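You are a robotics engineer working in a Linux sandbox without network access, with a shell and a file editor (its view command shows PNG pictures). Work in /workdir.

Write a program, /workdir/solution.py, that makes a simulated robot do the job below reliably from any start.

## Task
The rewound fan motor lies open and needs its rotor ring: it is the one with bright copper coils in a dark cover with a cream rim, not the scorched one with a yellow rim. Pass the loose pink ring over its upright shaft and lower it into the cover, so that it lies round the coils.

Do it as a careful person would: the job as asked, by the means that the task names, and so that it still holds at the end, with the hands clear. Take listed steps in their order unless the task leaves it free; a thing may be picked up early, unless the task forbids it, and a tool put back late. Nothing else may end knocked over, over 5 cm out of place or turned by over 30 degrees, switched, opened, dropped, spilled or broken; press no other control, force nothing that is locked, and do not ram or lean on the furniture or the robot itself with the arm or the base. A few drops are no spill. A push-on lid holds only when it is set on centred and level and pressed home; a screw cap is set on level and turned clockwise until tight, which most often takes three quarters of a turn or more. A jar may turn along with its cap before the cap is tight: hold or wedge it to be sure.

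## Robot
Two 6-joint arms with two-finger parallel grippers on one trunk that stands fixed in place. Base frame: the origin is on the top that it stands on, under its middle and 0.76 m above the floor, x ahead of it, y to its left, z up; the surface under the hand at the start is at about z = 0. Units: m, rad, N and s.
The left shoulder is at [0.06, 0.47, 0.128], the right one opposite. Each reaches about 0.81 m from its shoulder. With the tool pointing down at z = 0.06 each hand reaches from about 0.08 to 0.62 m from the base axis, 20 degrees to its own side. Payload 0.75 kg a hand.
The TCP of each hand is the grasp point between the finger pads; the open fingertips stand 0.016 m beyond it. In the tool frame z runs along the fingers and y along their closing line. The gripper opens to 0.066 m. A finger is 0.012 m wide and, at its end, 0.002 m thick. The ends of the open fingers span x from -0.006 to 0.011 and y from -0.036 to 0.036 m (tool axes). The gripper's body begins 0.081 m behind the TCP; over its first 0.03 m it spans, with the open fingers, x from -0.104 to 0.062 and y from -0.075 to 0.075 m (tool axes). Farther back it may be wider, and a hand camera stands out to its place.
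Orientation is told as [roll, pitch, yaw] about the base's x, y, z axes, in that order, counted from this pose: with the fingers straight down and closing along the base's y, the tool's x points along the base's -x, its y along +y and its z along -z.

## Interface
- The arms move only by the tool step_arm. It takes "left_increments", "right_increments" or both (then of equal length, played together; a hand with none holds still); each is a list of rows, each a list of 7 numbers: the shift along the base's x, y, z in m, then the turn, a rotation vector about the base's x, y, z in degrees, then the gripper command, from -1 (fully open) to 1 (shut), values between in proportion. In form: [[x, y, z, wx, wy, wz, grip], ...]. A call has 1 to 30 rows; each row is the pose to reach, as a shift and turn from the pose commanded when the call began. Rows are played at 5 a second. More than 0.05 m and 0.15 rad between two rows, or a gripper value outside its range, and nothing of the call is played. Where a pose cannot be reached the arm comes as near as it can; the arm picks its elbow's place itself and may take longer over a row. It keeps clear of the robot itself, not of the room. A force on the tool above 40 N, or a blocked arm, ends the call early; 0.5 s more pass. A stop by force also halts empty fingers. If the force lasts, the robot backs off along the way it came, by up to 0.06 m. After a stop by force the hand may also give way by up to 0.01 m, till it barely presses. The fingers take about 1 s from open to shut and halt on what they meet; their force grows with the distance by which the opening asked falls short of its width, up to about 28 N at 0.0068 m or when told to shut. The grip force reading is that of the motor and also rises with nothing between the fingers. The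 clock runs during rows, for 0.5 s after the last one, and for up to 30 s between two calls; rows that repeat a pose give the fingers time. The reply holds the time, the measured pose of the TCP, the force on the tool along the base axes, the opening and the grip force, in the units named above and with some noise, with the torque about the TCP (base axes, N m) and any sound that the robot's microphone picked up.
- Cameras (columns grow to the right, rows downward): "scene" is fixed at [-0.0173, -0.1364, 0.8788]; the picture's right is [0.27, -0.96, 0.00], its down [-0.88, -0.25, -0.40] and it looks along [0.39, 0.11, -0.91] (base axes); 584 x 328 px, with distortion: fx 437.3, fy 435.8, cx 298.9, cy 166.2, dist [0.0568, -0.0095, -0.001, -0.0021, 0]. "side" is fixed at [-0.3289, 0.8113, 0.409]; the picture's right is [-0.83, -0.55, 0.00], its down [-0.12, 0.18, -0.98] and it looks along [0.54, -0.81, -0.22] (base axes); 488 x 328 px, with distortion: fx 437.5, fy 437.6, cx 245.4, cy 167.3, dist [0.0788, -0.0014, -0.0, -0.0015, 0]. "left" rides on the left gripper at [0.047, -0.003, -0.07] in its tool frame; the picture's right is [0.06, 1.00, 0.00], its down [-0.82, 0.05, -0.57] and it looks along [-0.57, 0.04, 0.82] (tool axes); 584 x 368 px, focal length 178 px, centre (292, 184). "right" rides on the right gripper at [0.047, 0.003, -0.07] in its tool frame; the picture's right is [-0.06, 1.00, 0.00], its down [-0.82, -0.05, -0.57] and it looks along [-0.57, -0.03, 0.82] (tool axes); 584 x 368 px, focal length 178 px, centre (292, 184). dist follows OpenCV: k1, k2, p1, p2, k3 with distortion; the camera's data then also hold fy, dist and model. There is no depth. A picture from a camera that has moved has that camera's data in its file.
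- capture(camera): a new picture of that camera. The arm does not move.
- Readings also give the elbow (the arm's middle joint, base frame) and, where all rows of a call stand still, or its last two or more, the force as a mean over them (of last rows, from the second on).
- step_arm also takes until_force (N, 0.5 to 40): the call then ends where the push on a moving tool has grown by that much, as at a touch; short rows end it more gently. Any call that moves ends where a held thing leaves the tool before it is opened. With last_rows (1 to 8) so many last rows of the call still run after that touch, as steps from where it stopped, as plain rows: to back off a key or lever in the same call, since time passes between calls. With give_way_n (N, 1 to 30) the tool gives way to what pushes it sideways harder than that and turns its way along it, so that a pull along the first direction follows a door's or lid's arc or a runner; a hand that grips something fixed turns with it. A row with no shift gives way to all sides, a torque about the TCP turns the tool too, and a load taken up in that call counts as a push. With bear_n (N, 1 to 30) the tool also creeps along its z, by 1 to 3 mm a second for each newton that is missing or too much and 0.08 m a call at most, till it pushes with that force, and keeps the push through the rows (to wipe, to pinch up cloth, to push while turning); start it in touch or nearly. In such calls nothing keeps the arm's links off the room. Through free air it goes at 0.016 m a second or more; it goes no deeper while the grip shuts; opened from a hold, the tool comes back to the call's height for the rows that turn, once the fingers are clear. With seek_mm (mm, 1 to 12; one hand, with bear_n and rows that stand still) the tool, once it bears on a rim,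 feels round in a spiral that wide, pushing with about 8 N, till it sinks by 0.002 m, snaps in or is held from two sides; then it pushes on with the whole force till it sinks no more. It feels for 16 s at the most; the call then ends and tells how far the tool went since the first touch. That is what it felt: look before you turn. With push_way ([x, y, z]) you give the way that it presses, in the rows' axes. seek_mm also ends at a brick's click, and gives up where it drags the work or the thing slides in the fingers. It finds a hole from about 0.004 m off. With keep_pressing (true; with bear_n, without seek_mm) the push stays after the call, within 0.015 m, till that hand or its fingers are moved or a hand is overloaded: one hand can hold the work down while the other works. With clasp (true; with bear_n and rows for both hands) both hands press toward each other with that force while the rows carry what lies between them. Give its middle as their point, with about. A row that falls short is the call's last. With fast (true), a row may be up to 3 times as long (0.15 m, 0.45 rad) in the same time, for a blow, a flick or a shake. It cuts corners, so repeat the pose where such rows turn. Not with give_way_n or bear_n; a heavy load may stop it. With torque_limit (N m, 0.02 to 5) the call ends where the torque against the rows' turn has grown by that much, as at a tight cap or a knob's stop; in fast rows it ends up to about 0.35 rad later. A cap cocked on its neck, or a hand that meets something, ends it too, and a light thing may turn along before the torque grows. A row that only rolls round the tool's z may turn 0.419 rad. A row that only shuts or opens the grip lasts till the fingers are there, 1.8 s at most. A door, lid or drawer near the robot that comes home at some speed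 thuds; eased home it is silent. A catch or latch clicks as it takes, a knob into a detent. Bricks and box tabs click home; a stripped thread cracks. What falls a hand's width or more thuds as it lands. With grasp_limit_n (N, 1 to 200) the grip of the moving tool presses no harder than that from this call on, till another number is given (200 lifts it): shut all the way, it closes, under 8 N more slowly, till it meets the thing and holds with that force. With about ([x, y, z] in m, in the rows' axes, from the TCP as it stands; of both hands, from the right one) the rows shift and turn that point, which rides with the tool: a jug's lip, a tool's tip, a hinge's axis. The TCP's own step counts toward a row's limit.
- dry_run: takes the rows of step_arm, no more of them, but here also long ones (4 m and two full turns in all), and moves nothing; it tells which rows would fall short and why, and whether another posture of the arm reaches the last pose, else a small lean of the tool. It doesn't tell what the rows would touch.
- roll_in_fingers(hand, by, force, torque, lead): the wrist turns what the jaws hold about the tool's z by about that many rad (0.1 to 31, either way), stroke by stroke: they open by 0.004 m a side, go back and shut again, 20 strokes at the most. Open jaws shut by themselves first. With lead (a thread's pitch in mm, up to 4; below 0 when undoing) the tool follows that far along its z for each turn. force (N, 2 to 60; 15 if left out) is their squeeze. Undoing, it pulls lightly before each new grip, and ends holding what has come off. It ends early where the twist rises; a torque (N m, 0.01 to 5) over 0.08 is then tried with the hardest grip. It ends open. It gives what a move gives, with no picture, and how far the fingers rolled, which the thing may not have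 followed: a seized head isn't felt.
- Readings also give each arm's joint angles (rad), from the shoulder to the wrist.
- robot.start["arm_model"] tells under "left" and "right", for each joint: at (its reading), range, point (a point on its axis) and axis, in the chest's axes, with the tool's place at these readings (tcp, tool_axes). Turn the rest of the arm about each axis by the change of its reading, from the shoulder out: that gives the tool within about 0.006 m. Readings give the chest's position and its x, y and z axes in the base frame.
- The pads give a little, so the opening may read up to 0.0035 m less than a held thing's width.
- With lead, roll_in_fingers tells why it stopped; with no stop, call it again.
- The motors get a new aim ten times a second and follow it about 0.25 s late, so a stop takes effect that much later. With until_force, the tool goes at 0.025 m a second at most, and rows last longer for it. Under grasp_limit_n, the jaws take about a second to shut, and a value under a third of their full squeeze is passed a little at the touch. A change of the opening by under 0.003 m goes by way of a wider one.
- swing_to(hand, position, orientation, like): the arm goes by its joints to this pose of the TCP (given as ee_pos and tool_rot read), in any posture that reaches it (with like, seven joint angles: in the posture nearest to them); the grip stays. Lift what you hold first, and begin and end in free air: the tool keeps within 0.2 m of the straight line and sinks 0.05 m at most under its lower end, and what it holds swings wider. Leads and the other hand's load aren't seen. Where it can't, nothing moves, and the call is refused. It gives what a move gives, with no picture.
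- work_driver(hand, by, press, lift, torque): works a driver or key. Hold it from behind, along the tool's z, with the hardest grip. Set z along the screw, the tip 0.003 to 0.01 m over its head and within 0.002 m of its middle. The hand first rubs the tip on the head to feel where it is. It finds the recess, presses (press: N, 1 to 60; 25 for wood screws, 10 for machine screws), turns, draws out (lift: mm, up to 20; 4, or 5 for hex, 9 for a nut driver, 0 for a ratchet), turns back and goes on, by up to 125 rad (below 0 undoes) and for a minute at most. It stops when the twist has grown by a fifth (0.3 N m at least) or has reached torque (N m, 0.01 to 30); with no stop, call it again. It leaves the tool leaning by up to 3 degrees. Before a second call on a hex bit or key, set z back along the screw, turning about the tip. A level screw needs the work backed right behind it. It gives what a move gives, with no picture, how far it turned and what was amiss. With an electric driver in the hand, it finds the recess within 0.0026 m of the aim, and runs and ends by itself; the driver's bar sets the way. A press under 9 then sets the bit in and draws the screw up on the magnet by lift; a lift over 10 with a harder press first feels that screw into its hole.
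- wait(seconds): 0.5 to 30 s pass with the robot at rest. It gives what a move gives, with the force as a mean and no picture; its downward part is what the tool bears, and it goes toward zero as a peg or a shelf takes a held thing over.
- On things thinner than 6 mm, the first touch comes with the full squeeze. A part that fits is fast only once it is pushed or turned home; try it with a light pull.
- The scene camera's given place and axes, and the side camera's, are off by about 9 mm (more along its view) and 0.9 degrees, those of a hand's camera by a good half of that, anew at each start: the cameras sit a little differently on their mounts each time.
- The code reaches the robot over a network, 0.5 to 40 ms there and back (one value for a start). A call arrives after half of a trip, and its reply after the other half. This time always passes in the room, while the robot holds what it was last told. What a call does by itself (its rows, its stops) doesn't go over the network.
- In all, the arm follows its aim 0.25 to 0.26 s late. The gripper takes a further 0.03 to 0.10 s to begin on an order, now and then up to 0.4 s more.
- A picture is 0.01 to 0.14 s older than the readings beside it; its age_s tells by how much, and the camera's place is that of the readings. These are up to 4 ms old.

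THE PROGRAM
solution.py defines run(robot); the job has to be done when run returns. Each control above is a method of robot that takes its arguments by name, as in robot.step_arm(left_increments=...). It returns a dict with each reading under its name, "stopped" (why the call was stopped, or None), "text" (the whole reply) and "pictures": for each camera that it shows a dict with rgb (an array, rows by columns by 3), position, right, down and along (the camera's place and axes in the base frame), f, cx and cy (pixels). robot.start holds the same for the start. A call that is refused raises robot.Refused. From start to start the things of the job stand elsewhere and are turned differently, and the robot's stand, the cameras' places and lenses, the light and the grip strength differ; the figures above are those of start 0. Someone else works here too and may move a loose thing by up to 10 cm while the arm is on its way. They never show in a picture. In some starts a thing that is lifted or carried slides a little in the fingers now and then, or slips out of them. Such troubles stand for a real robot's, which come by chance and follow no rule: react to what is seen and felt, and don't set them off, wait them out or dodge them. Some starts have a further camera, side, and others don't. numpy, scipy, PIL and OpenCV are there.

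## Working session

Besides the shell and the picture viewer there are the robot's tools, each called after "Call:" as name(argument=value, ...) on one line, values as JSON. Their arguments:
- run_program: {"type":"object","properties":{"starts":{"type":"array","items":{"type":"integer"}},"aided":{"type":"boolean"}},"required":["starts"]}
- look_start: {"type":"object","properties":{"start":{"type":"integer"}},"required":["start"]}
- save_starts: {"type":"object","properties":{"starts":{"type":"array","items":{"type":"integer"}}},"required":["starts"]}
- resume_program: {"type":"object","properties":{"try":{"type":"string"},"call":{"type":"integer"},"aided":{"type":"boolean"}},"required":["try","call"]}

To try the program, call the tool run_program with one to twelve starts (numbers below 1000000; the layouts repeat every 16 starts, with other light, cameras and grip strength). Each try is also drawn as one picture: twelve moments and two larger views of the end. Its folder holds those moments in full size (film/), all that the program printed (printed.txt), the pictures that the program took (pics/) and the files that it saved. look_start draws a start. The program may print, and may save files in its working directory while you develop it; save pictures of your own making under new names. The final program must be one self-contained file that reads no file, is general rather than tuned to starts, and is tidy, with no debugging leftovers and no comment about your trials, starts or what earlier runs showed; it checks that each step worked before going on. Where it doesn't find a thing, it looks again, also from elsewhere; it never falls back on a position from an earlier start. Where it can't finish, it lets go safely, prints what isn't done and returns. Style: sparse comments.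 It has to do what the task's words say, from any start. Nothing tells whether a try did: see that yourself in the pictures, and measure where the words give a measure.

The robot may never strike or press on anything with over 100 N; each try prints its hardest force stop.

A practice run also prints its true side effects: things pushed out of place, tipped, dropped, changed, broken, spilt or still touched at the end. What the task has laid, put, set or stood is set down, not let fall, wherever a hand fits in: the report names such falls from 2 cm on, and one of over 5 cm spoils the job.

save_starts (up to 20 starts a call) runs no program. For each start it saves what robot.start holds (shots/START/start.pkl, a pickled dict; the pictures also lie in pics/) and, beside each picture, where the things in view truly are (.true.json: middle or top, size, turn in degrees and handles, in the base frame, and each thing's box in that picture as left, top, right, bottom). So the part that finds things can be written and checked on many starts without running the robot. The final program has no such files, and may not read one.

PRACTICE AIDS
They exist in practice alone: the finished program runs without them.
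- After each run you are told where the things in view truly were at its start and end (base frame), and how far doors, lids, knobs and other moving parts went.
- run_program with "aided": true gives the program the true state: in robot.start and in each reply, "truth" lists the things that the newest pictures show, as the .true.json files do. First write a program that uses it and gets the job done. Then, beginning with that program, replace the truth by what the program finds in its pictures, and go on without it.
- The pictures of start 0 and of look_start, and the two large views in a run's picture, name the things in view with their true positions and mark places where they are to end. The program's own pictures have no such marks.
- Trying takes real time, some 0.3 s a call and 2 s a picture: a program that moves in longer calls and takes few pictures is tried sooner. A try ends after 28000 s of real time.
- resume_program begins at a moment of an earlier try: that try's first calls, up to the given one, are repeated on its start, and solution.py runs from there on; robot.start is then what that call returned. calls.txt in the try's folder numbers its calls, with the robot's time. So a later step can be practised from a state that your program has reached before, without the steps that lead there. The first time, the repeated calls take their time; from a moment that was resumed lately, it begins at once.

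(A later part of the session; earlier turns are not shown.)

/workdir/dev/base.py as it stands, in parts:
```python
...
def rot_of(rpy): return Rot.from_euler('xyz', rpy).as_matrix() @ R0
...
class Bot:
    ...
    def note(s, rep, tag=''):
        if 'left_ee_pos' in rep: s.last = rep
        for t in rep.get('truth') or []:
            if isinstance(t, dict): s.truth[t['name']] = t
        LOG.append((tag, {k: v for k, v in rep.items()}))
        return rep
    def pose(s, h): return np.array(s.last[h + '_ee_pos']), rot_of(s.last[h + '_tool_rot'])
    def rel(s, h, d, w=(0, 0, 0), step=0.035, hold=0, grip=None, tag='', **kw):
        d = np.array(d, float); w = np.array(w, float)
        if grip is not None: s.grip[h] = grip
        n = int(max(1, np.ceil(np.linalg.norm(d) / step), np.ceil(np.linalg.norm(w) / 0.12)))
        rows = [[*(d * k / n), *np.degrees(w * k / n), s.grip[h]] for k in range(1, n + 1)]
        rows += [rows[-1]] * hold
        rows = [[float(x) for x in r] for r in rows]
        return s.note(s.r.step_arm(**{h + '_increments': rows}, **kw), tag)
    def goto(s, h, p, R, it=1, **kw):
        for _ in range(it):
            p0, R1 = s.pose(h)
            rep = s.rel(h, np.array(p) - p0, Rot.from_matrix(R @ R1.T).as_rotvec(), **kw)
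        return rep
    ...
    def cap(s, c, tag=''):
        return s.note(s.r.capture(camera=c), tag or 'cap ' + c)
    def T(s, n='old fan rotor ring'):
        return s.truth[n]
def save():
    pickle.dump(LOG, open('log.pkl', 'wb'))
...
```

```bash
cd /workdir; python3 - <<'E'
import pickle, numpy as np
L=pickle.load(open('/workdir/runs/008_start1/log.pkl','rb'))
sh=[i for i,(t,r) in enumerate(L) if t=='shut']
for k in (0,1,2,6,7):
  print('--',k)
  for i in range(sh[k]-3,sh[k]+3):
    tag,r=L[i]
    if 'right_ee_pos' in r:
        t=[t for t in r['truth'] if 'ring' in t['name']]
        print(i,r['clock'],r['right_ee_pos'],np.degrees(r['right_tool_rot']).round(1),r['right_ft_force'],r['right_opening'],(r['stopped'] or '')[:60],t and (t[0]['centre'],t[0]['tilt']))
for i,(tag,r) in enumerate(L):
    if r['stopped'] and 'force' in r['stopped']: print(i,r['stopped'][:90], r['right_ee_pos'], r['right_ft_force'])
E
```

```text
-- 0
12 9.7 [0.3056, -0.2841, 0.0159] [ 0.2 -0.3  0.1] [1.1, 1.3, 13.8] 0.0328  ([0.306, -0.208, 0.012], 0)
13 10.4 [0.3056, -0.2845, 0.016] [ 0.2 -0.2  0. ] [1.9, 1.4, -0.1] 0.0336  ([0.306, -0.208, 0.012], 0)
14 12.1 [0.3032, -0.2856, 0.016] [-0.2  0.4  0.6] [-1.3, 1.2, 0.8] 0.0097  ([0.307, -0.212, 0.012], 0)
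16 18.7 [0.3027, -0.2632, 0.0919] [-28.    0.8   0.2] [-9.0, -10.4, -5.4] 0.0096  ([0.309, -0.204, 0.051], 32)
17 25.2 [0.3046, -0.2063, 0.1486] [-55.5   1.    0.5] [-8.8, -16.8, -6.3] 0.0098  ([0.309, -0.174, 0.085], 60)
-- 1
45 58.6 [0.2859, -0.2708, 0.0158] [-0.1 -0.2  9.1] [1.1, 0.2, 13.3] 0.0327  ([0.274, -0.197, 0.012], 0)
46 59.3 [0.2855, -0.2718, 0.0159] [-0.1  0.   9.1] [-0.8, -0.7, -3.3] 0.0334  ([0.274, -0.197, 0.012], 0)
47 61.0 [0.2846, -0.2717, 0.0158] [-0.5  0.1  8.4] [2.8, 0.9, 0.0] 0.0098  ([0.268, -0.2, 0.012], 0)
49 66.4 [0.2814, -0.2572, 0.077] [-21.1   0.3   9.3] [4.8, 7.1, 2.4] 0.0 stopped in row 25 (right hand): the held thing left the tool ([0.264, -0.204, 0.012], 0)
50 73.0 [0.2716, -0.2055, 0.1347] [-48.1   0.5   9.4] [-5.9, -14.8, -1.6] 0.0  ([0.264, -0.204, 0.012], 0)
-- 2
72 91.9 [0.2555, -0.2772, 0.0157] [ 0.2 -0.1 -7.4] [0.5, 0.9, 22.7] 0.0316  ([0.264, -0.204, 0.012], 0)
73 92.6 [0.2553, -0.2778, 0.0159] [ 0.1 -0.1 -7.4] [3.0, 1.0, 2.7] 0.033  ([0.264, -0.204, 0.012], 0)
74 94.3 [0.2549, -0.2782, 0.0161] [-0.1  0.  -8. ] [2.6, 1.9, 1.1] 0.0106  ([0.263, -0.205, 0.012], 0)
76 100.9 [0.2558, -0.2571, 0.089] [-28.3   0.8  -7.5] [-6.8, -11.2, -6.9] 0.0103  ([0.26, -0.196, 0.05], 30)
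77 102.9 [0.2576, -0.2464, 0.1032] [-33.    0.4  -7.3] [4.7, 8.9, 1.5] 0.0 stopped in row 8 (right hand): the held thing left the tool; ([0.256, -0.211, 0.012], 0)
-- 6
199 273.6 [0.2795, -0.2711, 0.0155] [0.2 0.1 6.8] [-0.7, -0.3, 17.1] 0.0326  ([0.271, -0.197, 0.012], 0)
200 274.3 [0.2796, -0.2713, 0.0156] [0.1 0.1 6.8] [0.5, -1.1, 2.5] 0.0332  ([0.271, -0.197, 0.012], 0)
201 276.0 [0.2787, -0.2717, 0.0158] [0.1 0.3 6.2] [0.5, 0.1, 2.9] 0.0108  ([0.271, -0.199, 0.012], 0)
203 280.1 [0.2765, -0.2672, 0.0491] [-10.8   0.7   6.5] [3.1, 3.6, 2.9] 0.0002 stopped in row 18 (right hand): the held thing left the tool ([0.262, -0.205, 0.012], 0)
204 286.6 [0.2723, -0.2381, 0.0998] [-30.6   1.    6.4] [-6.2, -12.0, -2.1] 0.0002  ([0.262, -0.205, 0.012], 0)
-- 7
225 304.9 [0.2594, -0.279, 0.016] [-0.1 -0.3 -1.6] [1.3, 1.1, 11.3] 0.033  ([0.262, -0.205, 0.012], 0)
226 305.6 [0.2591, -0.2799, 0.0161] [-0.4  0.  -1.6] [0.3, 0.8, -4.7] 0.0334  ([0.262, -0.205, 0.012], 0)
227 307.3 [0.2572, -0.2809, 0.0162] [-0.6  0.6 -1.5] [-1.1, -1.6, -0.5] 0.0104  ([0.262, -0.208, 0.012], 0)
229 313.9 [0.2567, -0.2685, 0.0747] [-20.4   0.6  -1.3] [-6.8, -11.1, -5.3] 0.0104  ([0.263, -0.204, 0.042], 24)
230 320.4 [0.2579, -0.2357, 0.126] [-40.6   0.9  -1.6] [-7.2, -13.6, -5.9] 0.0108  ([0.264, -0.189, 0.071], 46)
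32 stopped in row 7 (right hand): the force on the tool passed its limit at 53 N (the reading [0.2677, -0.2695, 0.0157] [-0.6, -1.3, 1.8]
```

View /workdir/runs/008_start1/film.png

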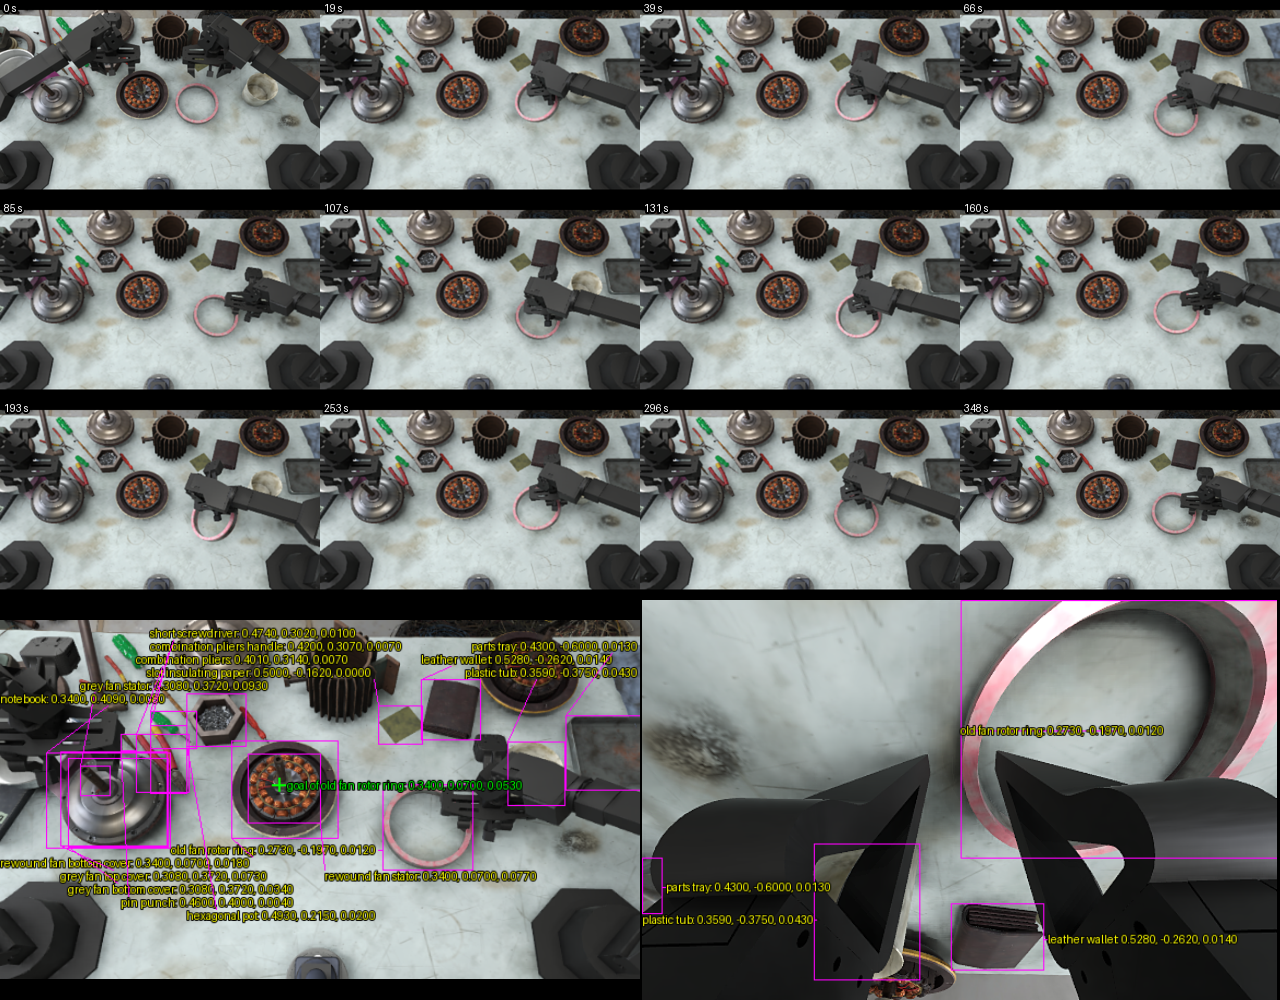

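```bash
cd /workdir; sed -n 74,78p runs/008_start1/calls.txt; cat > dev/e8.py <<'E'
def run(robot):
    b = Bot(robot); b.grip['right'] = 1
    def rep(tag):
        b.cap('right', tag); t = b.T(); l = b.last
        tool = np.degrees(np.arcsin(abs(b.pose('right')[1][2, 1])))
        print(tag, l['clock'], t['centre'], 'tool %.1f' % tool, t['tilt'], t['yaw'], l['right_opening'], l['right_finger_force'], l['right_ft_force'], (l['stopped'] or '')[:60])
    try:
        rep('0')
        az = np.radians(-97.4); e = np.array([np.cos(az), np.sin(az), 0]); ax = np.cross(e, [0, 0, 1]); ab = -0.156 * e - [0, 0, 0.016]
        for k in range(14):
            a = 27.5 + k * 2 * 27.5 / 30
            ab2 = Rot.from_rotvec(ax * np.radians(a)).apply(ab)
            rows = [[0, 0, 0.008 * j / 30, *(ax * 27.5 * j / 30), 1] for j in (1, 2)]
            b.note(robot.step_arm(right_increments=[[float(x) for x in r] for r in rows], about=[float(x) for x in ab2])); rep(str(k))
    finally:
        save()
E
cat dev/base.py dev/e8.py > solution.py
```

```text
74 94.3 s step_arm
75 94.4 s capture
76 100.9 s step_arm
77 102.9 s step_arm
78 102.9 s capture
```

Call:
resume_program(try="runs/008_start1", call=76, aided=true)

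```text
start 1: the program ran to its end; ended at 114 s after 29 calls; force stops 1, the hardest at 46 N; side effects: old fan rotor ring was let fall 4 cm into its place; picture: runs/009_start1/film.png
truly, at the start (base frame, m): old fan rotor ring middle [0.311, -0.136, 0.012], turned -7.0 degrees; rewound fan bottom cover middle [0.34, 0.07, 0.018], turned 90.0 degrees; rewound fan stator middle [0.34, 0.07, 0.077], turned 90.0 degrees; thin screwdriver middle [0.471, 0.126, 0.006], turned -143.0 degrees; hexagonal pot middle [0.493, 0.215, 0.02], turned 96.0 degrees; slot insulating paper middle [0.5, -0.162, 0.0]; grey fan top cover middle [0.308, 0.372, 0.073], turned 130.0 degrees; plastic tub middle [0.35, -0.36, 0.043], turned 90.0 degrees; combination pliers handle middle [0.42, 0.307, 0.007], turned to 0.0 degrees (shut 0.0, open 32.0); grey fan stator middle [0.308, 0.372, 0.093], turned 130.0 degrees; combination pliers middle [0.401, 0.314, 0.007], turned -144.0 degrees; grey fan bottom cover middle [0.308, 0.372, 0.034], turned 130.0 degrees; leather wallet middle [0.528, -0.262, 0.014], turned 76.0 degrees; finned motor housing middle [0.592, -0.035, 0.067], turned 90.0 degrees; short screwdriver middle [0.474, 0.302, 0.01], turned -128.0 degrees; notebook middle [0.34, 0.409, 0.008], turned 50.0 degrees
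truly, at the end (base frame, m): old fan rotor ring middle [0.258, -0.208, 0.012], turned -2.0 degrees; rewound fan bottom cover middle [0.34, 0.07, 0.018], turned 90.0 degrees; plastic tub middle [0.359, -0.375, 0.043], turned 89.0 degrees; grey fan top cover middle [0.308, 0.372, 0.073], turned 130.0 degrees; grey fan stator middle [0.308, 0.372, 0.093], turned 130.0 degrees; grey fan bottom cover middle [0.308, 0.372, 0.034], turned 130.0 degrees; slot insulating paper middle [0.5, -0.162, 0.0]; leather wallet middle [0.528, -0.262, 0.014], turned 76.0 degrees; notebook middle [0.34, 0.409, 0.008], turned 50.0 degrees; rewound fan stator middle [0.34, 0.07, 0.077], turned 90.0 degrees; combination pliers middle [0.401, 0.314, 0.007], turned -144.0 degrees; combination pliers handle middle [0.42, 0.307, 0.007], turned to 0.0 degrees (shut 0.0, open 32.0); short screwdriver middle [0.474, 0.302, 0.01], turned -128.0 degrees; pin punch middle [0.46, 0.4, 0.004], turned -137.0 degrees; hexagonal pot middle [0.493, 0.215, 0.02], turned 96.0 degrees; finned motor housing middle [0.592, -0.035, 0.067], turned 90.0 degrees
truly, parts that move: combination pliers handle turns from 0 (shut) to 32 (open) degrees: 0 at the start, 0 to 0 on the way, 0 at the end
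0 100.7 [0.26, -0.196, 0.05] tool 28.2 30 -3.0 0.0102 21.3 [-7.4, -11.2, -6.1] 
0 101.7 [0.258, -0.208, 0.012] tool 29.7 0 -2.0 0.0118 0.0 [-7.0, -11.3, -2.1] 
1 102.9 [0.258, -0.208, 0.012] tool 30.9 0 -2.0 0.0001 16.5 [4.2, 7.9, 1.7] stopped in row 2 (right hand): the held thing left the tool;
2 103.8 [0.258, -0.208, 0.012] tool 32.3 0 -2.0 0.0001 16.6 [-7.0, -11.6, -1.4] 
3 104.8 [0.258, -0.208, 0.012] tool 34.1 0 -2.0 0.0001 15.9 [-6.4, -11.4, -1.4] 
4 105.7 [0.258, -0.208, 0.012] tool 35.8 0 -2.0 0.0001 15.9 [-7.0, -12.0, -2.8] 
5 106.8 [0.258, -0.208, 0.012] tool 37.7 0 -2.0 0.0001 16.9 [-6.5, -11.5, -2.2] 
6 107.7 [0.258, -0.208, 0.012] tool 39.6 0 -2.0 0.0001 16.8 [-6.5, -12.6, -2.0] 
7 108.6 [0.258, -0.208, 0.012] tool 41.3 0 -2.0 0.0001 16.8 [-6.4, -12.6, -2.7] 
8 109.6 [0.258, -0.208, 0.012] tool 43.1 0 -2.0 0.0001 16.7 [-7.2, -13.0, -1.3] 
9 110.5 [0.258, -0.208, 0.012] tool 45.1 0 -2.0 0.0001 16.7 [-6.0, -14.1, -1.9] 
10 111.5 [0.258, -0.208, 0.012] tool 47.0 0 -2.0 0.0001 16.1 [-8.2, -14.0, -1.9] 
11 112.4 [0.258, -0.208, 0.012] tool 48.8 0 -2.0 0.0001 16.9 [-7.4, -14.0, -1.8] 
12 113.4 [0.258, -0.208, 0.012] tool 50.6 0 -2.0 0.0001 16.3 [-7.9, -15.4, -2.5] 
13 114.3 [0.258, -0.208, 0.012] tool 52.5 0 -2.0 0.0001 16.3 [-7.3, -15.0, -3.0]
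```

```bash
cd /workdir; ls; ls dev runs; cat dev/base.py; cat dev/e8.py
```

```text
dev
pics
runs
shots
solution.py
start0
dev:
an4.py
base.py
cal.py
e1.py
e2.py
e3.py
e4.py
e5.py
e6.py
e7.py
e8.py
m.png
mont.py
ov.py
ov0.png
ov1.png
vis0.py
z.py
z0.png
z1.png
z2.png

runs:
002_start0
003_start0
004_start0
005_start0
006_start0
006_start1
006_start2
007_start1
008_start1
009_start1
import pickle, time
import numpy as np, cv2
from scipy.spatial.transform import Rotation as Rot
np.set_printoptions(precision=4, suppress=True, linewidth=200)
R0 = np.diag([-1.0, 1.0, -1.0])
def rot_of(rpy): return Rot.from_euler('xyz', rpy).as_matrix() @ R0
def rpy_of(R): return Rot.from_matrix(R @ R0).as_euler('xyz')
LOG = []
class Bot:
    def __init__(s, robot):
        s.r = robot; s.last = robot.start; s.grip = {'left': -1.0, 'right': -1.0}; s.truth = {}
        s.note(robot.start, 'start')
    def note(s, rep, tag=''):
        if 'left_ee_pos' in rep: s.last = rep
        for t in rep.get('truth') or []:
            if isinstance(t, dict): s.truth[t['name']] = t
        LOG.append((tag, {k: v for k, v in rep.items()}))
        return rep
    def pose(s, h): return np.array(s.last[h + '_ee_pos']), rot_of(s.last[h + '_tool_rot'])
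    def rel(s, h, d, w=(0, 0, 0), step=0.035, hold=0, grip=None, tag='', **kw):
        d = np.array(d, float); w = np.array(w, float)
        if grip is not None: s.grip[h] = grip
        n = int(max(1, np.ceil(np.linalg.norm(d) / step), np.ceil(np.linalg.norm(w) / 0.12)))
        rows = [[*(d * k / n), *np.degrees(w * k / n), s.grip[h]] for k in range(1, n + 1)]
        rows += [rows[-1]] * hold
        rows = [[float(x) for x in r] for r in rows]
        return s.note(s.r.step_arm(**{h + '_increments': rows}, **kw), tag)
    def goto(s, h, p, R, it=1, **kw):
        for _ in range(it):
            p0, R1 = s.pose(h)
            rep = s.rel(h, np.array(p) - p0, Rot.from_matrix(R @ R1.T).as_rotvec(), **kw)
        return rep
    def show(s, h, tag=''):
        l = s.last
        print(tag, h, 't', l['clock'], 'p', l[h + '_ee_pos'], 'r', np.degrees(l[h + '_tool_rot']).round(1), 'F', l[h + '_ft_force'], 'T', l[h + '_wrist_torque'], 'o', l[h + '_opening'], l[h + '_finger_force'], l['stopped'])
    def cap(s, c, tag=''):
        return s.note(s.r.capture(camera=c), tag or 'cap ' + c)
    def T(s, n='old fan rotor ring'):
        return s.truth[n]
def save():
    pickle.dump(LOG, open('log.pkl', 'wb'))
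CAM_P = np.array([0.047, 0, -0.07])
def look_pose(eye, target, ):
    """tool pose with the camera at eye looking at target"""
    a = np.array(target, float) - eye
    yaw = np.arctan2(a[1], a[0]); dep = np.arctan2(np.hypot(a[0], a[1]), -a[2])
    R = rot_of([0, -(dep - np.radians(34.7)), yaw])
    return np.array(eye) - R @ CAM_P, R
def run(robot):
    b = Bot(robot); b.grip['right'] = 1
    def rep(tag):
        b.cap('right', tag); t = b.T(); l = b.last
        tool = np.degrees(np.arcsin(abs(b.pose('right')[1][2, 1])))
        print(tag, l['clock'], t['centre'], 'tool %.1f' % tool, t['tilt'], t['yaw'], l['right_opening'], l['right_finger_force'], l['right_ft_force'], (l['stopped'] or '')[:60])
    try:
        rep('0')
        az = np.radians(-97.4); e = np.array([np.cos(az), np.sin(az), 0]); ax = np.cross(e, [0, 0, 1]); ab = -0.156 * e - [0, 0, 0.016]
        for k in range(14):
            a = 27.5 + k * 2 * 27.5 / 30
            ab2 = Rot.from_rotvec(ax * np.radians(a)).apply(ab)
            rows = [[0, 0, 0.008 * j / 30, *(ax * 27.5 * j / 30), 1] for j in (1, 2)]
            b.note(robot.step_arm(right_increments=[[float(x) for x in r] for r in rows], about=[float(x) for x in ab2])); rep(str(k))
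    finally:
        save()
```

```bash
cd /workdir; cat dev/vis0.py; cat dev/mont.py
```

```text
import numpy as np, cv2, pickle
from scipy.optimize import least_squares
def project(cam, P):
    d = np.asarray(P, float) - cam['position']
    z = d @ cam['along']; zz = np.maximum(z, 1e-3)
    x, y = d @ cam['right'] / zz, d @ cam['down'] / zz
    if cam.get('dist') is not None:
        k1, k2, p1, p2, k3 = cam['dist']; r2 = np.minimum(x*x + y*y, 2.0); g = 1 + r2*(k1 + r2*(k2 + r2*k3))
        x, y = x*g + 2*p1*x*y + p2*(r2 + 2*x*x), y*g + p1*(r2 + 2*y*y) + 2*p2*x*y
    return np.stack([cam['cx'] + cam['f']*x, cam['cy'] + cam.get('fy', cam['f'])*y], -1), z
def frame(pose):
    n = np.array([pose[3], pose[4], 1.0]); n /= np.linalg.norm(n)
    a = np.array([1.0, 0, 0]) - n[0]*n; a /= np.linalg.norm(a)
    return a, np.cross(n, a), n
def circle(pose, r, z, ang):
    a, b, n = frame(pose)
    r = np.asarray(r)[..., None]; z = np.asarray(z)[..., None]
    return pose[:3] + z*n + r*(np.cos(ang)[:, None]*a + np.sin(ang)[:, None]*b)
def find_edges(cam, img, pose, r, z, sign, reach, N=180, floor=6):
    ang = np.arange(N)*2*np.pi/N
    uv, dep = project(cam, circle(pose, r, z, ang))
    t = project(cam, circle(pose, r, z, ang + 0.01))[0] - uv
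    nr = np.stack([t[:, 1], -t[:, 0]], 1); nr /= np.linalg.norm(nr, axis=1)[:, None] + 1e-9
    out = project(cam, circle(pose, r + 0.001, z, ang))[0] - uv
    nr *= np.sign((nr*out).sum(1))[:, None]
    s = np.arange(-reach - 1, reach + 1.01, 0.5)
    g = (uv[:, None] + s[None, :, None]*nr[:, None]).astype(np.float32)
    prof = cv2.remap(img, g[..., 0], g[..., 1], cv2.INTER_LINEAR, borderMode=cv2.BORDER_REPLICATE)
    d = sign*(prof[:, 2:] - prof[:, :-2]); s = s[1:-1]
    k = np.argmax(d[:, 1:-1]*np.exp(-0.5*(s[1:-1]/reach)**2), 1) + 1; i = np.arange(N)
    a, b, c = d[i, k-1], d[i, k], d[i, k+1]
    off = s[k] + 0.25*(a - c)/np.minimum(a - 2*b + c, -1e-6)
    h, w = img.shape
    ok = (b > floor) & (b >= a) & (b >= c) & (dep > 0.02) & (uv > 3).all(1) & (uv[:, 0] < w - 4) & (uv[:, 1] < h - 4)
    return ang[ok], (uv + off[:, None]*nr)[ok], nr[ok], b[ok]
def chan(cam, w): return cv2.GaussianBlur(cam['rgb'].astype(np.float32) @ np.float32(w), (0, 0), 0.7)
def fit(cam, model, pose, reaches=(10, 6, 3, 2, 2)):
    pose = np.array(pose, float); ims = [chan(cam, m[2]) for m in model]
    for reach in reaches:
        E = [find_edges(cam, im, pose, m[0], m[1], m[3], reach, floor=m[4]) for m, im in zip(model, ims)]
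        def res(p): return np.concatenate([((project(cam, circle(p, m[0], m[1], e[0]))[0] - e[1])*e[2]).sum(1) for m, e in zip(model, E)])
        pose = least_squares(res, pose, loss='cauchy', f_scale=max(0.35, reach/6), x_scale=[1e-3]*3 + [1e-2]*2).x
    return pose, E, res(pose)
def coarse(cam, model, pose, span=0.04, step=0.002):
    best = []
    ang = np.arange(60)*2*np.pi/60; g = np.arange(-span, span + 1e-6, step)
    D = np.stack(np.meshgrid(g, g, [-0.012, -0.006, 0, 0.006, 0.012], indexing='ij'), -1).reshape(-1, 3); S = 0
    for m in model:
        im = chan(cam, m[2]); v = []
        for dr in (-0.0025, 0.0025):
            uv = project(cam, circle(np.array(pose, float), m[0] + dr, m[1], ang)[None] + D[:, None])[0].astype(np.float32)
            v.append(cv2.remap(im, uv[..., 0], uv[..., 1], cv2.INTER_LINEAR, borderMode=cv2.BORDER_REPLICATE))
        S = S + np.clip(m[3]*(v[1] - v[0]), -3*m[4], 5*m[4]).mean(1)/m[4]
    p = np.array(pose, float); p[:3] += D[np.argmax(S)]
    return p
def draw(cam, items, k=2):
    im = cv2.resize(cam['rgb'][..., ::-1], None, fx=k, fy=k, interpolation=cv2.INTER_CUBIC).copy()
    for pose, model in items:
        for m in model:
            uv, z = project(cam, circle(pose, m[0], m[1], np.arange(120)*np.pi/60))
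            for (u, v), zz in zip(uv, z):
                if zz > 0.02 and abs(u) < 3000 and abs(v) < 3000: cv2.circle(im, (int((u + .5)*k - .5 + .5), int((v + .5)*k - .5 + .5)), 1, (0, 255, 0), -1)
    return im
def pics(run):
    L = pickle.load(open(run + '/log.pkl', 'rb')); out = []; last = None
    for i, (tag, r) in enumerate(L):
        if 'left_ee_pos' in r: last = r
        for c, p in (r.get('pictures') or {}).items():
            out.append((i, c, p, {t['name']: t for t in r.get('truth') or []}, last))
    return out
import sys, cv2, numpy as np
out=sys.argv[1]; cols=int(sys.argv[2]); k=float(sys.argv[3]); ims=[]
for f in sys.argv[4:]:
    im=cv2.imread(f); c=np.zeros((368,584,3),np.uint8)
    if im.shape[0]>368 or im.shape[1]>584:
        q=min(368/im.shape[0],584/im.shape[1]); im=cv2.resize(im,None,fx=q,fy=q,interpolation=cv2.INTER_AREA)
    c[:im.shape[0],:im.shape[1]]=im
    c=cv2.resize(c,None,fx=k,fy=k,interpolation=cv2.INTER_CUBIC if k>1 else cv2.INTER_AREA)
    cv2.putText(c,'/'.join(f.split('/')[-3::2])[-30:],(5,15),0,0.45,(0,255,255),1); ims.append(c)
while len(ims)%cols: ims.append(ims[0]*0)
cv2.imwrite(out,np.vstack([np.hstack(ims[i:i+cols]) for i in range(0,len(ims),cols)]))
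```

View /workdir/start0/pics/000_scene.png

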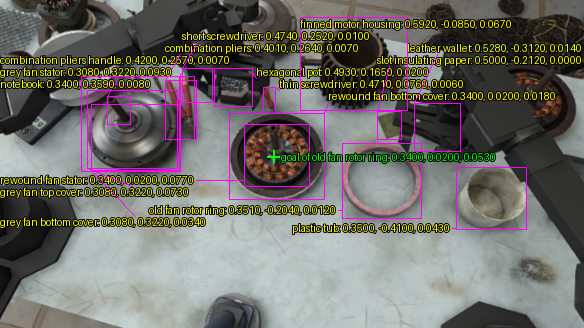

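```bash
cd /workdir; ls runs/008_start1 runs/006_start1; cat > dev/an5.py <<'E'
import pickle,sys,numpy as np
for run in sys.argv[1:]:
    L=pickle.load(open(run+'/log.pkl','rb')); print(run,len(L))
    last=None; tr=None
    for i,(tag,r) in enumerate(L):
        for t in r.get('truth') or []:
            if t['name']=='old fan rotor ring': tr=t
        if 'right_ee_pos' in r:
            if r['stopped'] and 'left the tool' in r['stopped']:
                print(' ',i,tag,'t',last['clock'],'->',r['clock'],'z',last['right_ee_pos'][2],'->',r['right_ee_pos'][2],'open',last['right_opening'],'->',r['right_opening'],'F',last['right_finger_force'],'->',r['right_finger_force'],'ring before',tr['centre'][2],tr.get('tilt'))
            last=r
E
python3 dev/an5.py runs/00[3-9]*; cat dev/e6.py | head -80
```

```text
runs/006_start1:
calls.txt
film
film.png
log.pkl
pics
printed.txt
solution.py

runs/008_start1:
calls.txt
film
film.png
log.pkl
pics
printed.txt
solution.py
runs/003_start0 118
  46 step 2 -1 t 43.2 -> 44.0 z 0.1546 -> 0.1546 open 0.0 -> 0.0 F 19.9 -> 19.6 ring before 0.012 0
runs/004_start0 122
  57  t 56.2 -> 58.5 z 0.0291 -> 0.0801 open 0.009 -> 0.0002 F 27.9 -> 21.2 ring before 0.012 0
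  71  t 71.0 -> 72.2 z 0.0881 -> 0.0828 open 0.0111 -> 0.0 F 0.0 -> 22.0 ring before 0.012 0
  107  t 107.0 -> 108.0 z 0.0805 -> 0.0796 open 0.0001 -> 0.0001 F 19.5 -> 20.3 ring before 0.012 0
runs/005_start0 163
  32  t 24.9 -> 26.1 z 0.0822 -> 0.0879 open 0.0154 -> 0.0001 F 0.1 -> 21.7 ring before 0.012 0
  99  t 85.6 -> 86.6 z 0.0796 -> 0.0835 open 0.0 -> 0.0 F 0.0 -> 21.2 ring before 0.012 0
  144  t 126.3 -> 127.3 z 0.0913 -> 0.0848 open 0.0041 -> 0.0 F 0.1 -> 20.4 ring before 0.012 0
runs/006_start0 130
  58  t 102.5 -> 103.7 z 0.0863 -> 0.0868 open 0.0119 -> 0.0001 F 0.0 -> 19.7 ring before 0.012 0
runs/006_start1 143
runs/006_start2 135
runs/007_start1 608
  70  t 117.6 -> 120.7 z 0.0816 -> 0.0408 open 0.011 -> 0.0 F 21.0 -> 17.2 ring before 0.012 0
  90  t 136.8 -> 137.7 z 0.0734 -> 0.0762 open 0.0003 -> 0.0003 F 17.0 -> 16.1 ring before 0.012 0
  253  t 398.7 -> 400.4 z 0.0711 -> 0.0807 open 0.0122 -> 0.0001 F 21.4 -> 15.8 ring before 0.012 0
  277  t 435.1 -> 435.9 z 0.0792 -> 0.0793 open 0.0001 -> 0.0001 F 16.6 -> 16.7 ring before 0.012 0
  422  t 662.1 -> 663.1 z 0.0729 -> 0.0756 open 0.0002 -> 0.0002 F 10.7 -> 16.5 ring before 0.012 0
  575  t 894.3 -> 895.1 z 0.0709 -> 0.0713 open 0.0001 -> 0.0001 F 16.4 -> 16.5 ring before 0.012 0
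runs/008_start1 248
  49  t 61.0 -> 66.4 z 0.0158 -> 0.077 open 0.0098 -> 0.0 F 21.4 -> 15.5 ring before 0.012 0
  77  t 100.9 -> 102.9 z 0.089 -> 0.1032 open 0.0103 -> 0.0 F 21.0 -> 15.8 ring before 0.012 0
  203  t 276.0 -> 280.1 z 0.0158 -> 0.0491 open 0.0108 -> 0.0002 F 20.7 -> 15.8 ring before 0.012 0
runs/009_start1 30
  4  t 101.7 -> 102.9 z 0.0967 -> 0.0993 open 0.0118 -> 0.0001 F 0.0 -> 16.5 ring before 0.012 0
def run(robot):
    b = Bot(robot); rng = np.random.default_rng(1)
    def slow(d, step):
        d = np.array(d, float); n = int(np.ceil(np.linalg.norm(d) / step / 30))
        for k in range(n): b.rel('right', d / n, step=step * 1.001)
    def rep(tag):
        b.cap('right', tag); t = b.T(); l = b.last
        return '%s dz%.0f t%d o%.1f' % (tag, 1000 * (t['centre'][2] - l['right_ee_pos'][2]), t['tilt'], 1000 * l['right_opening'])
    try:
        b.goto('left', [0.25, 0.3, 0.28], rot_of([0, 0, 0]))
        home = np.array([0.27, -0.2, 0])
        for lean in (0, 15, 25, 35, 45):
            z0 = None
            for k in range(5):
                az = np.radians(rng.uniform(-125, -95))
                g = np.array(b.T()['centre']) + 0.075 * np.array([np.cos(az), np.sin(az), 0])
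                R = rot_of([0, np.radians(lean), az - np.pi / 2])
                g = g - R[:, 2] * 0.004 * (lean > 0); g[2] = 0
                if lean == 0 and k == 0:
                    b.goto('right', g + [0, 0, 0.2], rot_of([0, 0, 1.3]))
                    b.goto('right', g + [0, 0, 0.2], R)
                b.goto('right', [g[0], g[1], 0.06], R, it=2, grip=0.0)
                b.cap('right', 'pre')
                g = np.array(b.T()['centre']) + 0.075 * np.array([np.cos(az), np.sin(az), 0]) - R[:, 2] * 0.004 * (lean > 0)
                b.goto('right', [g[0], g[1], 0.06], R)
                b.goto('right', [g[0], g[1], 0.026], R, it=2)
                for j in range(12):
                    b.rel('right', [0, 0, -0.0025])
                    if b.last['right_ft_force'][2] > 11: break
                z0 = b.pose('right')[0][2]
                b.rel('right', [0, 0, 0.003])
                b.rel('right', [0, 0, 0], grip=1, hold=3); s = [f'lean {lean} z0 {z0*1000:.1f}', rep('shut'), 'f%.0f' % b.last['right_finger_force']]
                slow([0, 0, 0.07], 0.005); s.append(rep('up'))
                d = home - b.T()['centre']; d[2] = 0
                slow([-0.03, 0.0, 0], 0.005); slow(d + [0.03, 0, 0], 0.005); b.note(robot.wait(seconds=15)); s.append(rep('mv'))
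                print(' | '.join(s))
                if b.last['right_opening'] > 0.004: slow([0, 0, -0.066], 0.005)
                b.rel('right', [0, 0, 0], grip=0, hold=2); b.rel('right', [0, 0, 0.045]); b.cap('right', 'post')
    finally:
        save()
```

```bash
cd /workdir; cat > dev/e9.py <<'E'
def run(robot):
    b = Bot(robot); rng = np.random.default_rng(1); out = []
    def slow(d, step):
        d = np.array(d, float); n = int(np.ceil(np.linalg.norm(d) / step / 30))
        for k in range(n):
            r = b.rel('right', d / n, step=step * 1.001)
            if r['stopped']: return 'STOP z%.0f' % (1000 * r['right_ee_pos'][2])
        return ''
    def rep(tag):
        b.cap('right', tag); t = b.T(); l = b.last
        return '%s t%d o%.1f' % (tag, t['tilt'], 1000 * l['right_opening'])
    try:
        b.goto('left', [0.25, 0.3, 0.28], rot_of([0, 0, 0]))
        for k in range(5):
            az = np.radians(rng.uniform(-125, -95))
            b.cap('scene')
            g = np.array(b.T()['centre']) + 0.075 * np.array([np.cos(az), np.sin(az), 0])
            R = rot_of([0, 0, az - np.pi / 2]); g[2] = 0
            R = rot_of([0, 0, az + np.pi / 2])
            if k == 0: b.goto('right', g + [0, 0, 0.2], R)
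            b.goto('right', [g[0], g[1], 0.06], R, it=2, grip=0.0)
            b.cap('right', 'pre')
            g = np.array(b.T()['centre']) + 0.075 * np.array([np.cos(az), np.sin(az), 0])
            b.goto('right', [g[0], g[1], 0.06], R)
            b.goto('right', [g[0], g[1], 0.026], R, it=2)
            for j in range(12):
                b.rel('right', [0, 0, -0.0025])
                if b.last['right_ft_force'][2] > 11: break
            z0 = b.pose('right')[0][2]
            b.rel('right', [0, 0, 0.003])
            b.rel('right', [0, 0, 0], grip=1, hold=3); s = ['z0 %.1f' % (z0 * 1000), 'o%.1f f%.0f' % (1000 * b.last['right_opening'], b.last['right_finger_force'])]
            s.append(slow([0, 0, 0.07], 0.004)); s.append(rep('up'))
            if b.last['right_opening'] > 0.004:
                s.append(slow([0, 0, 0.1], 0.005)); s.append(rep('hi')); s.append(slow([0, 0, -0.1], 0.005))
            print(' | '.join(s))
            if b.last['right_opening'] > 0.004:
                b.rel('right', [0, 0, 0.022 - b.pose('right')[0][2]], step=0.005)
            b.rel('right', [0, 0, 0], grip=0, hold=2); b.rel('right', [0, 0, 0.06])
    finally:
        save()
E
cat dev/base.py dev/e9.py > solution.py
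```

```text
(no output)
```

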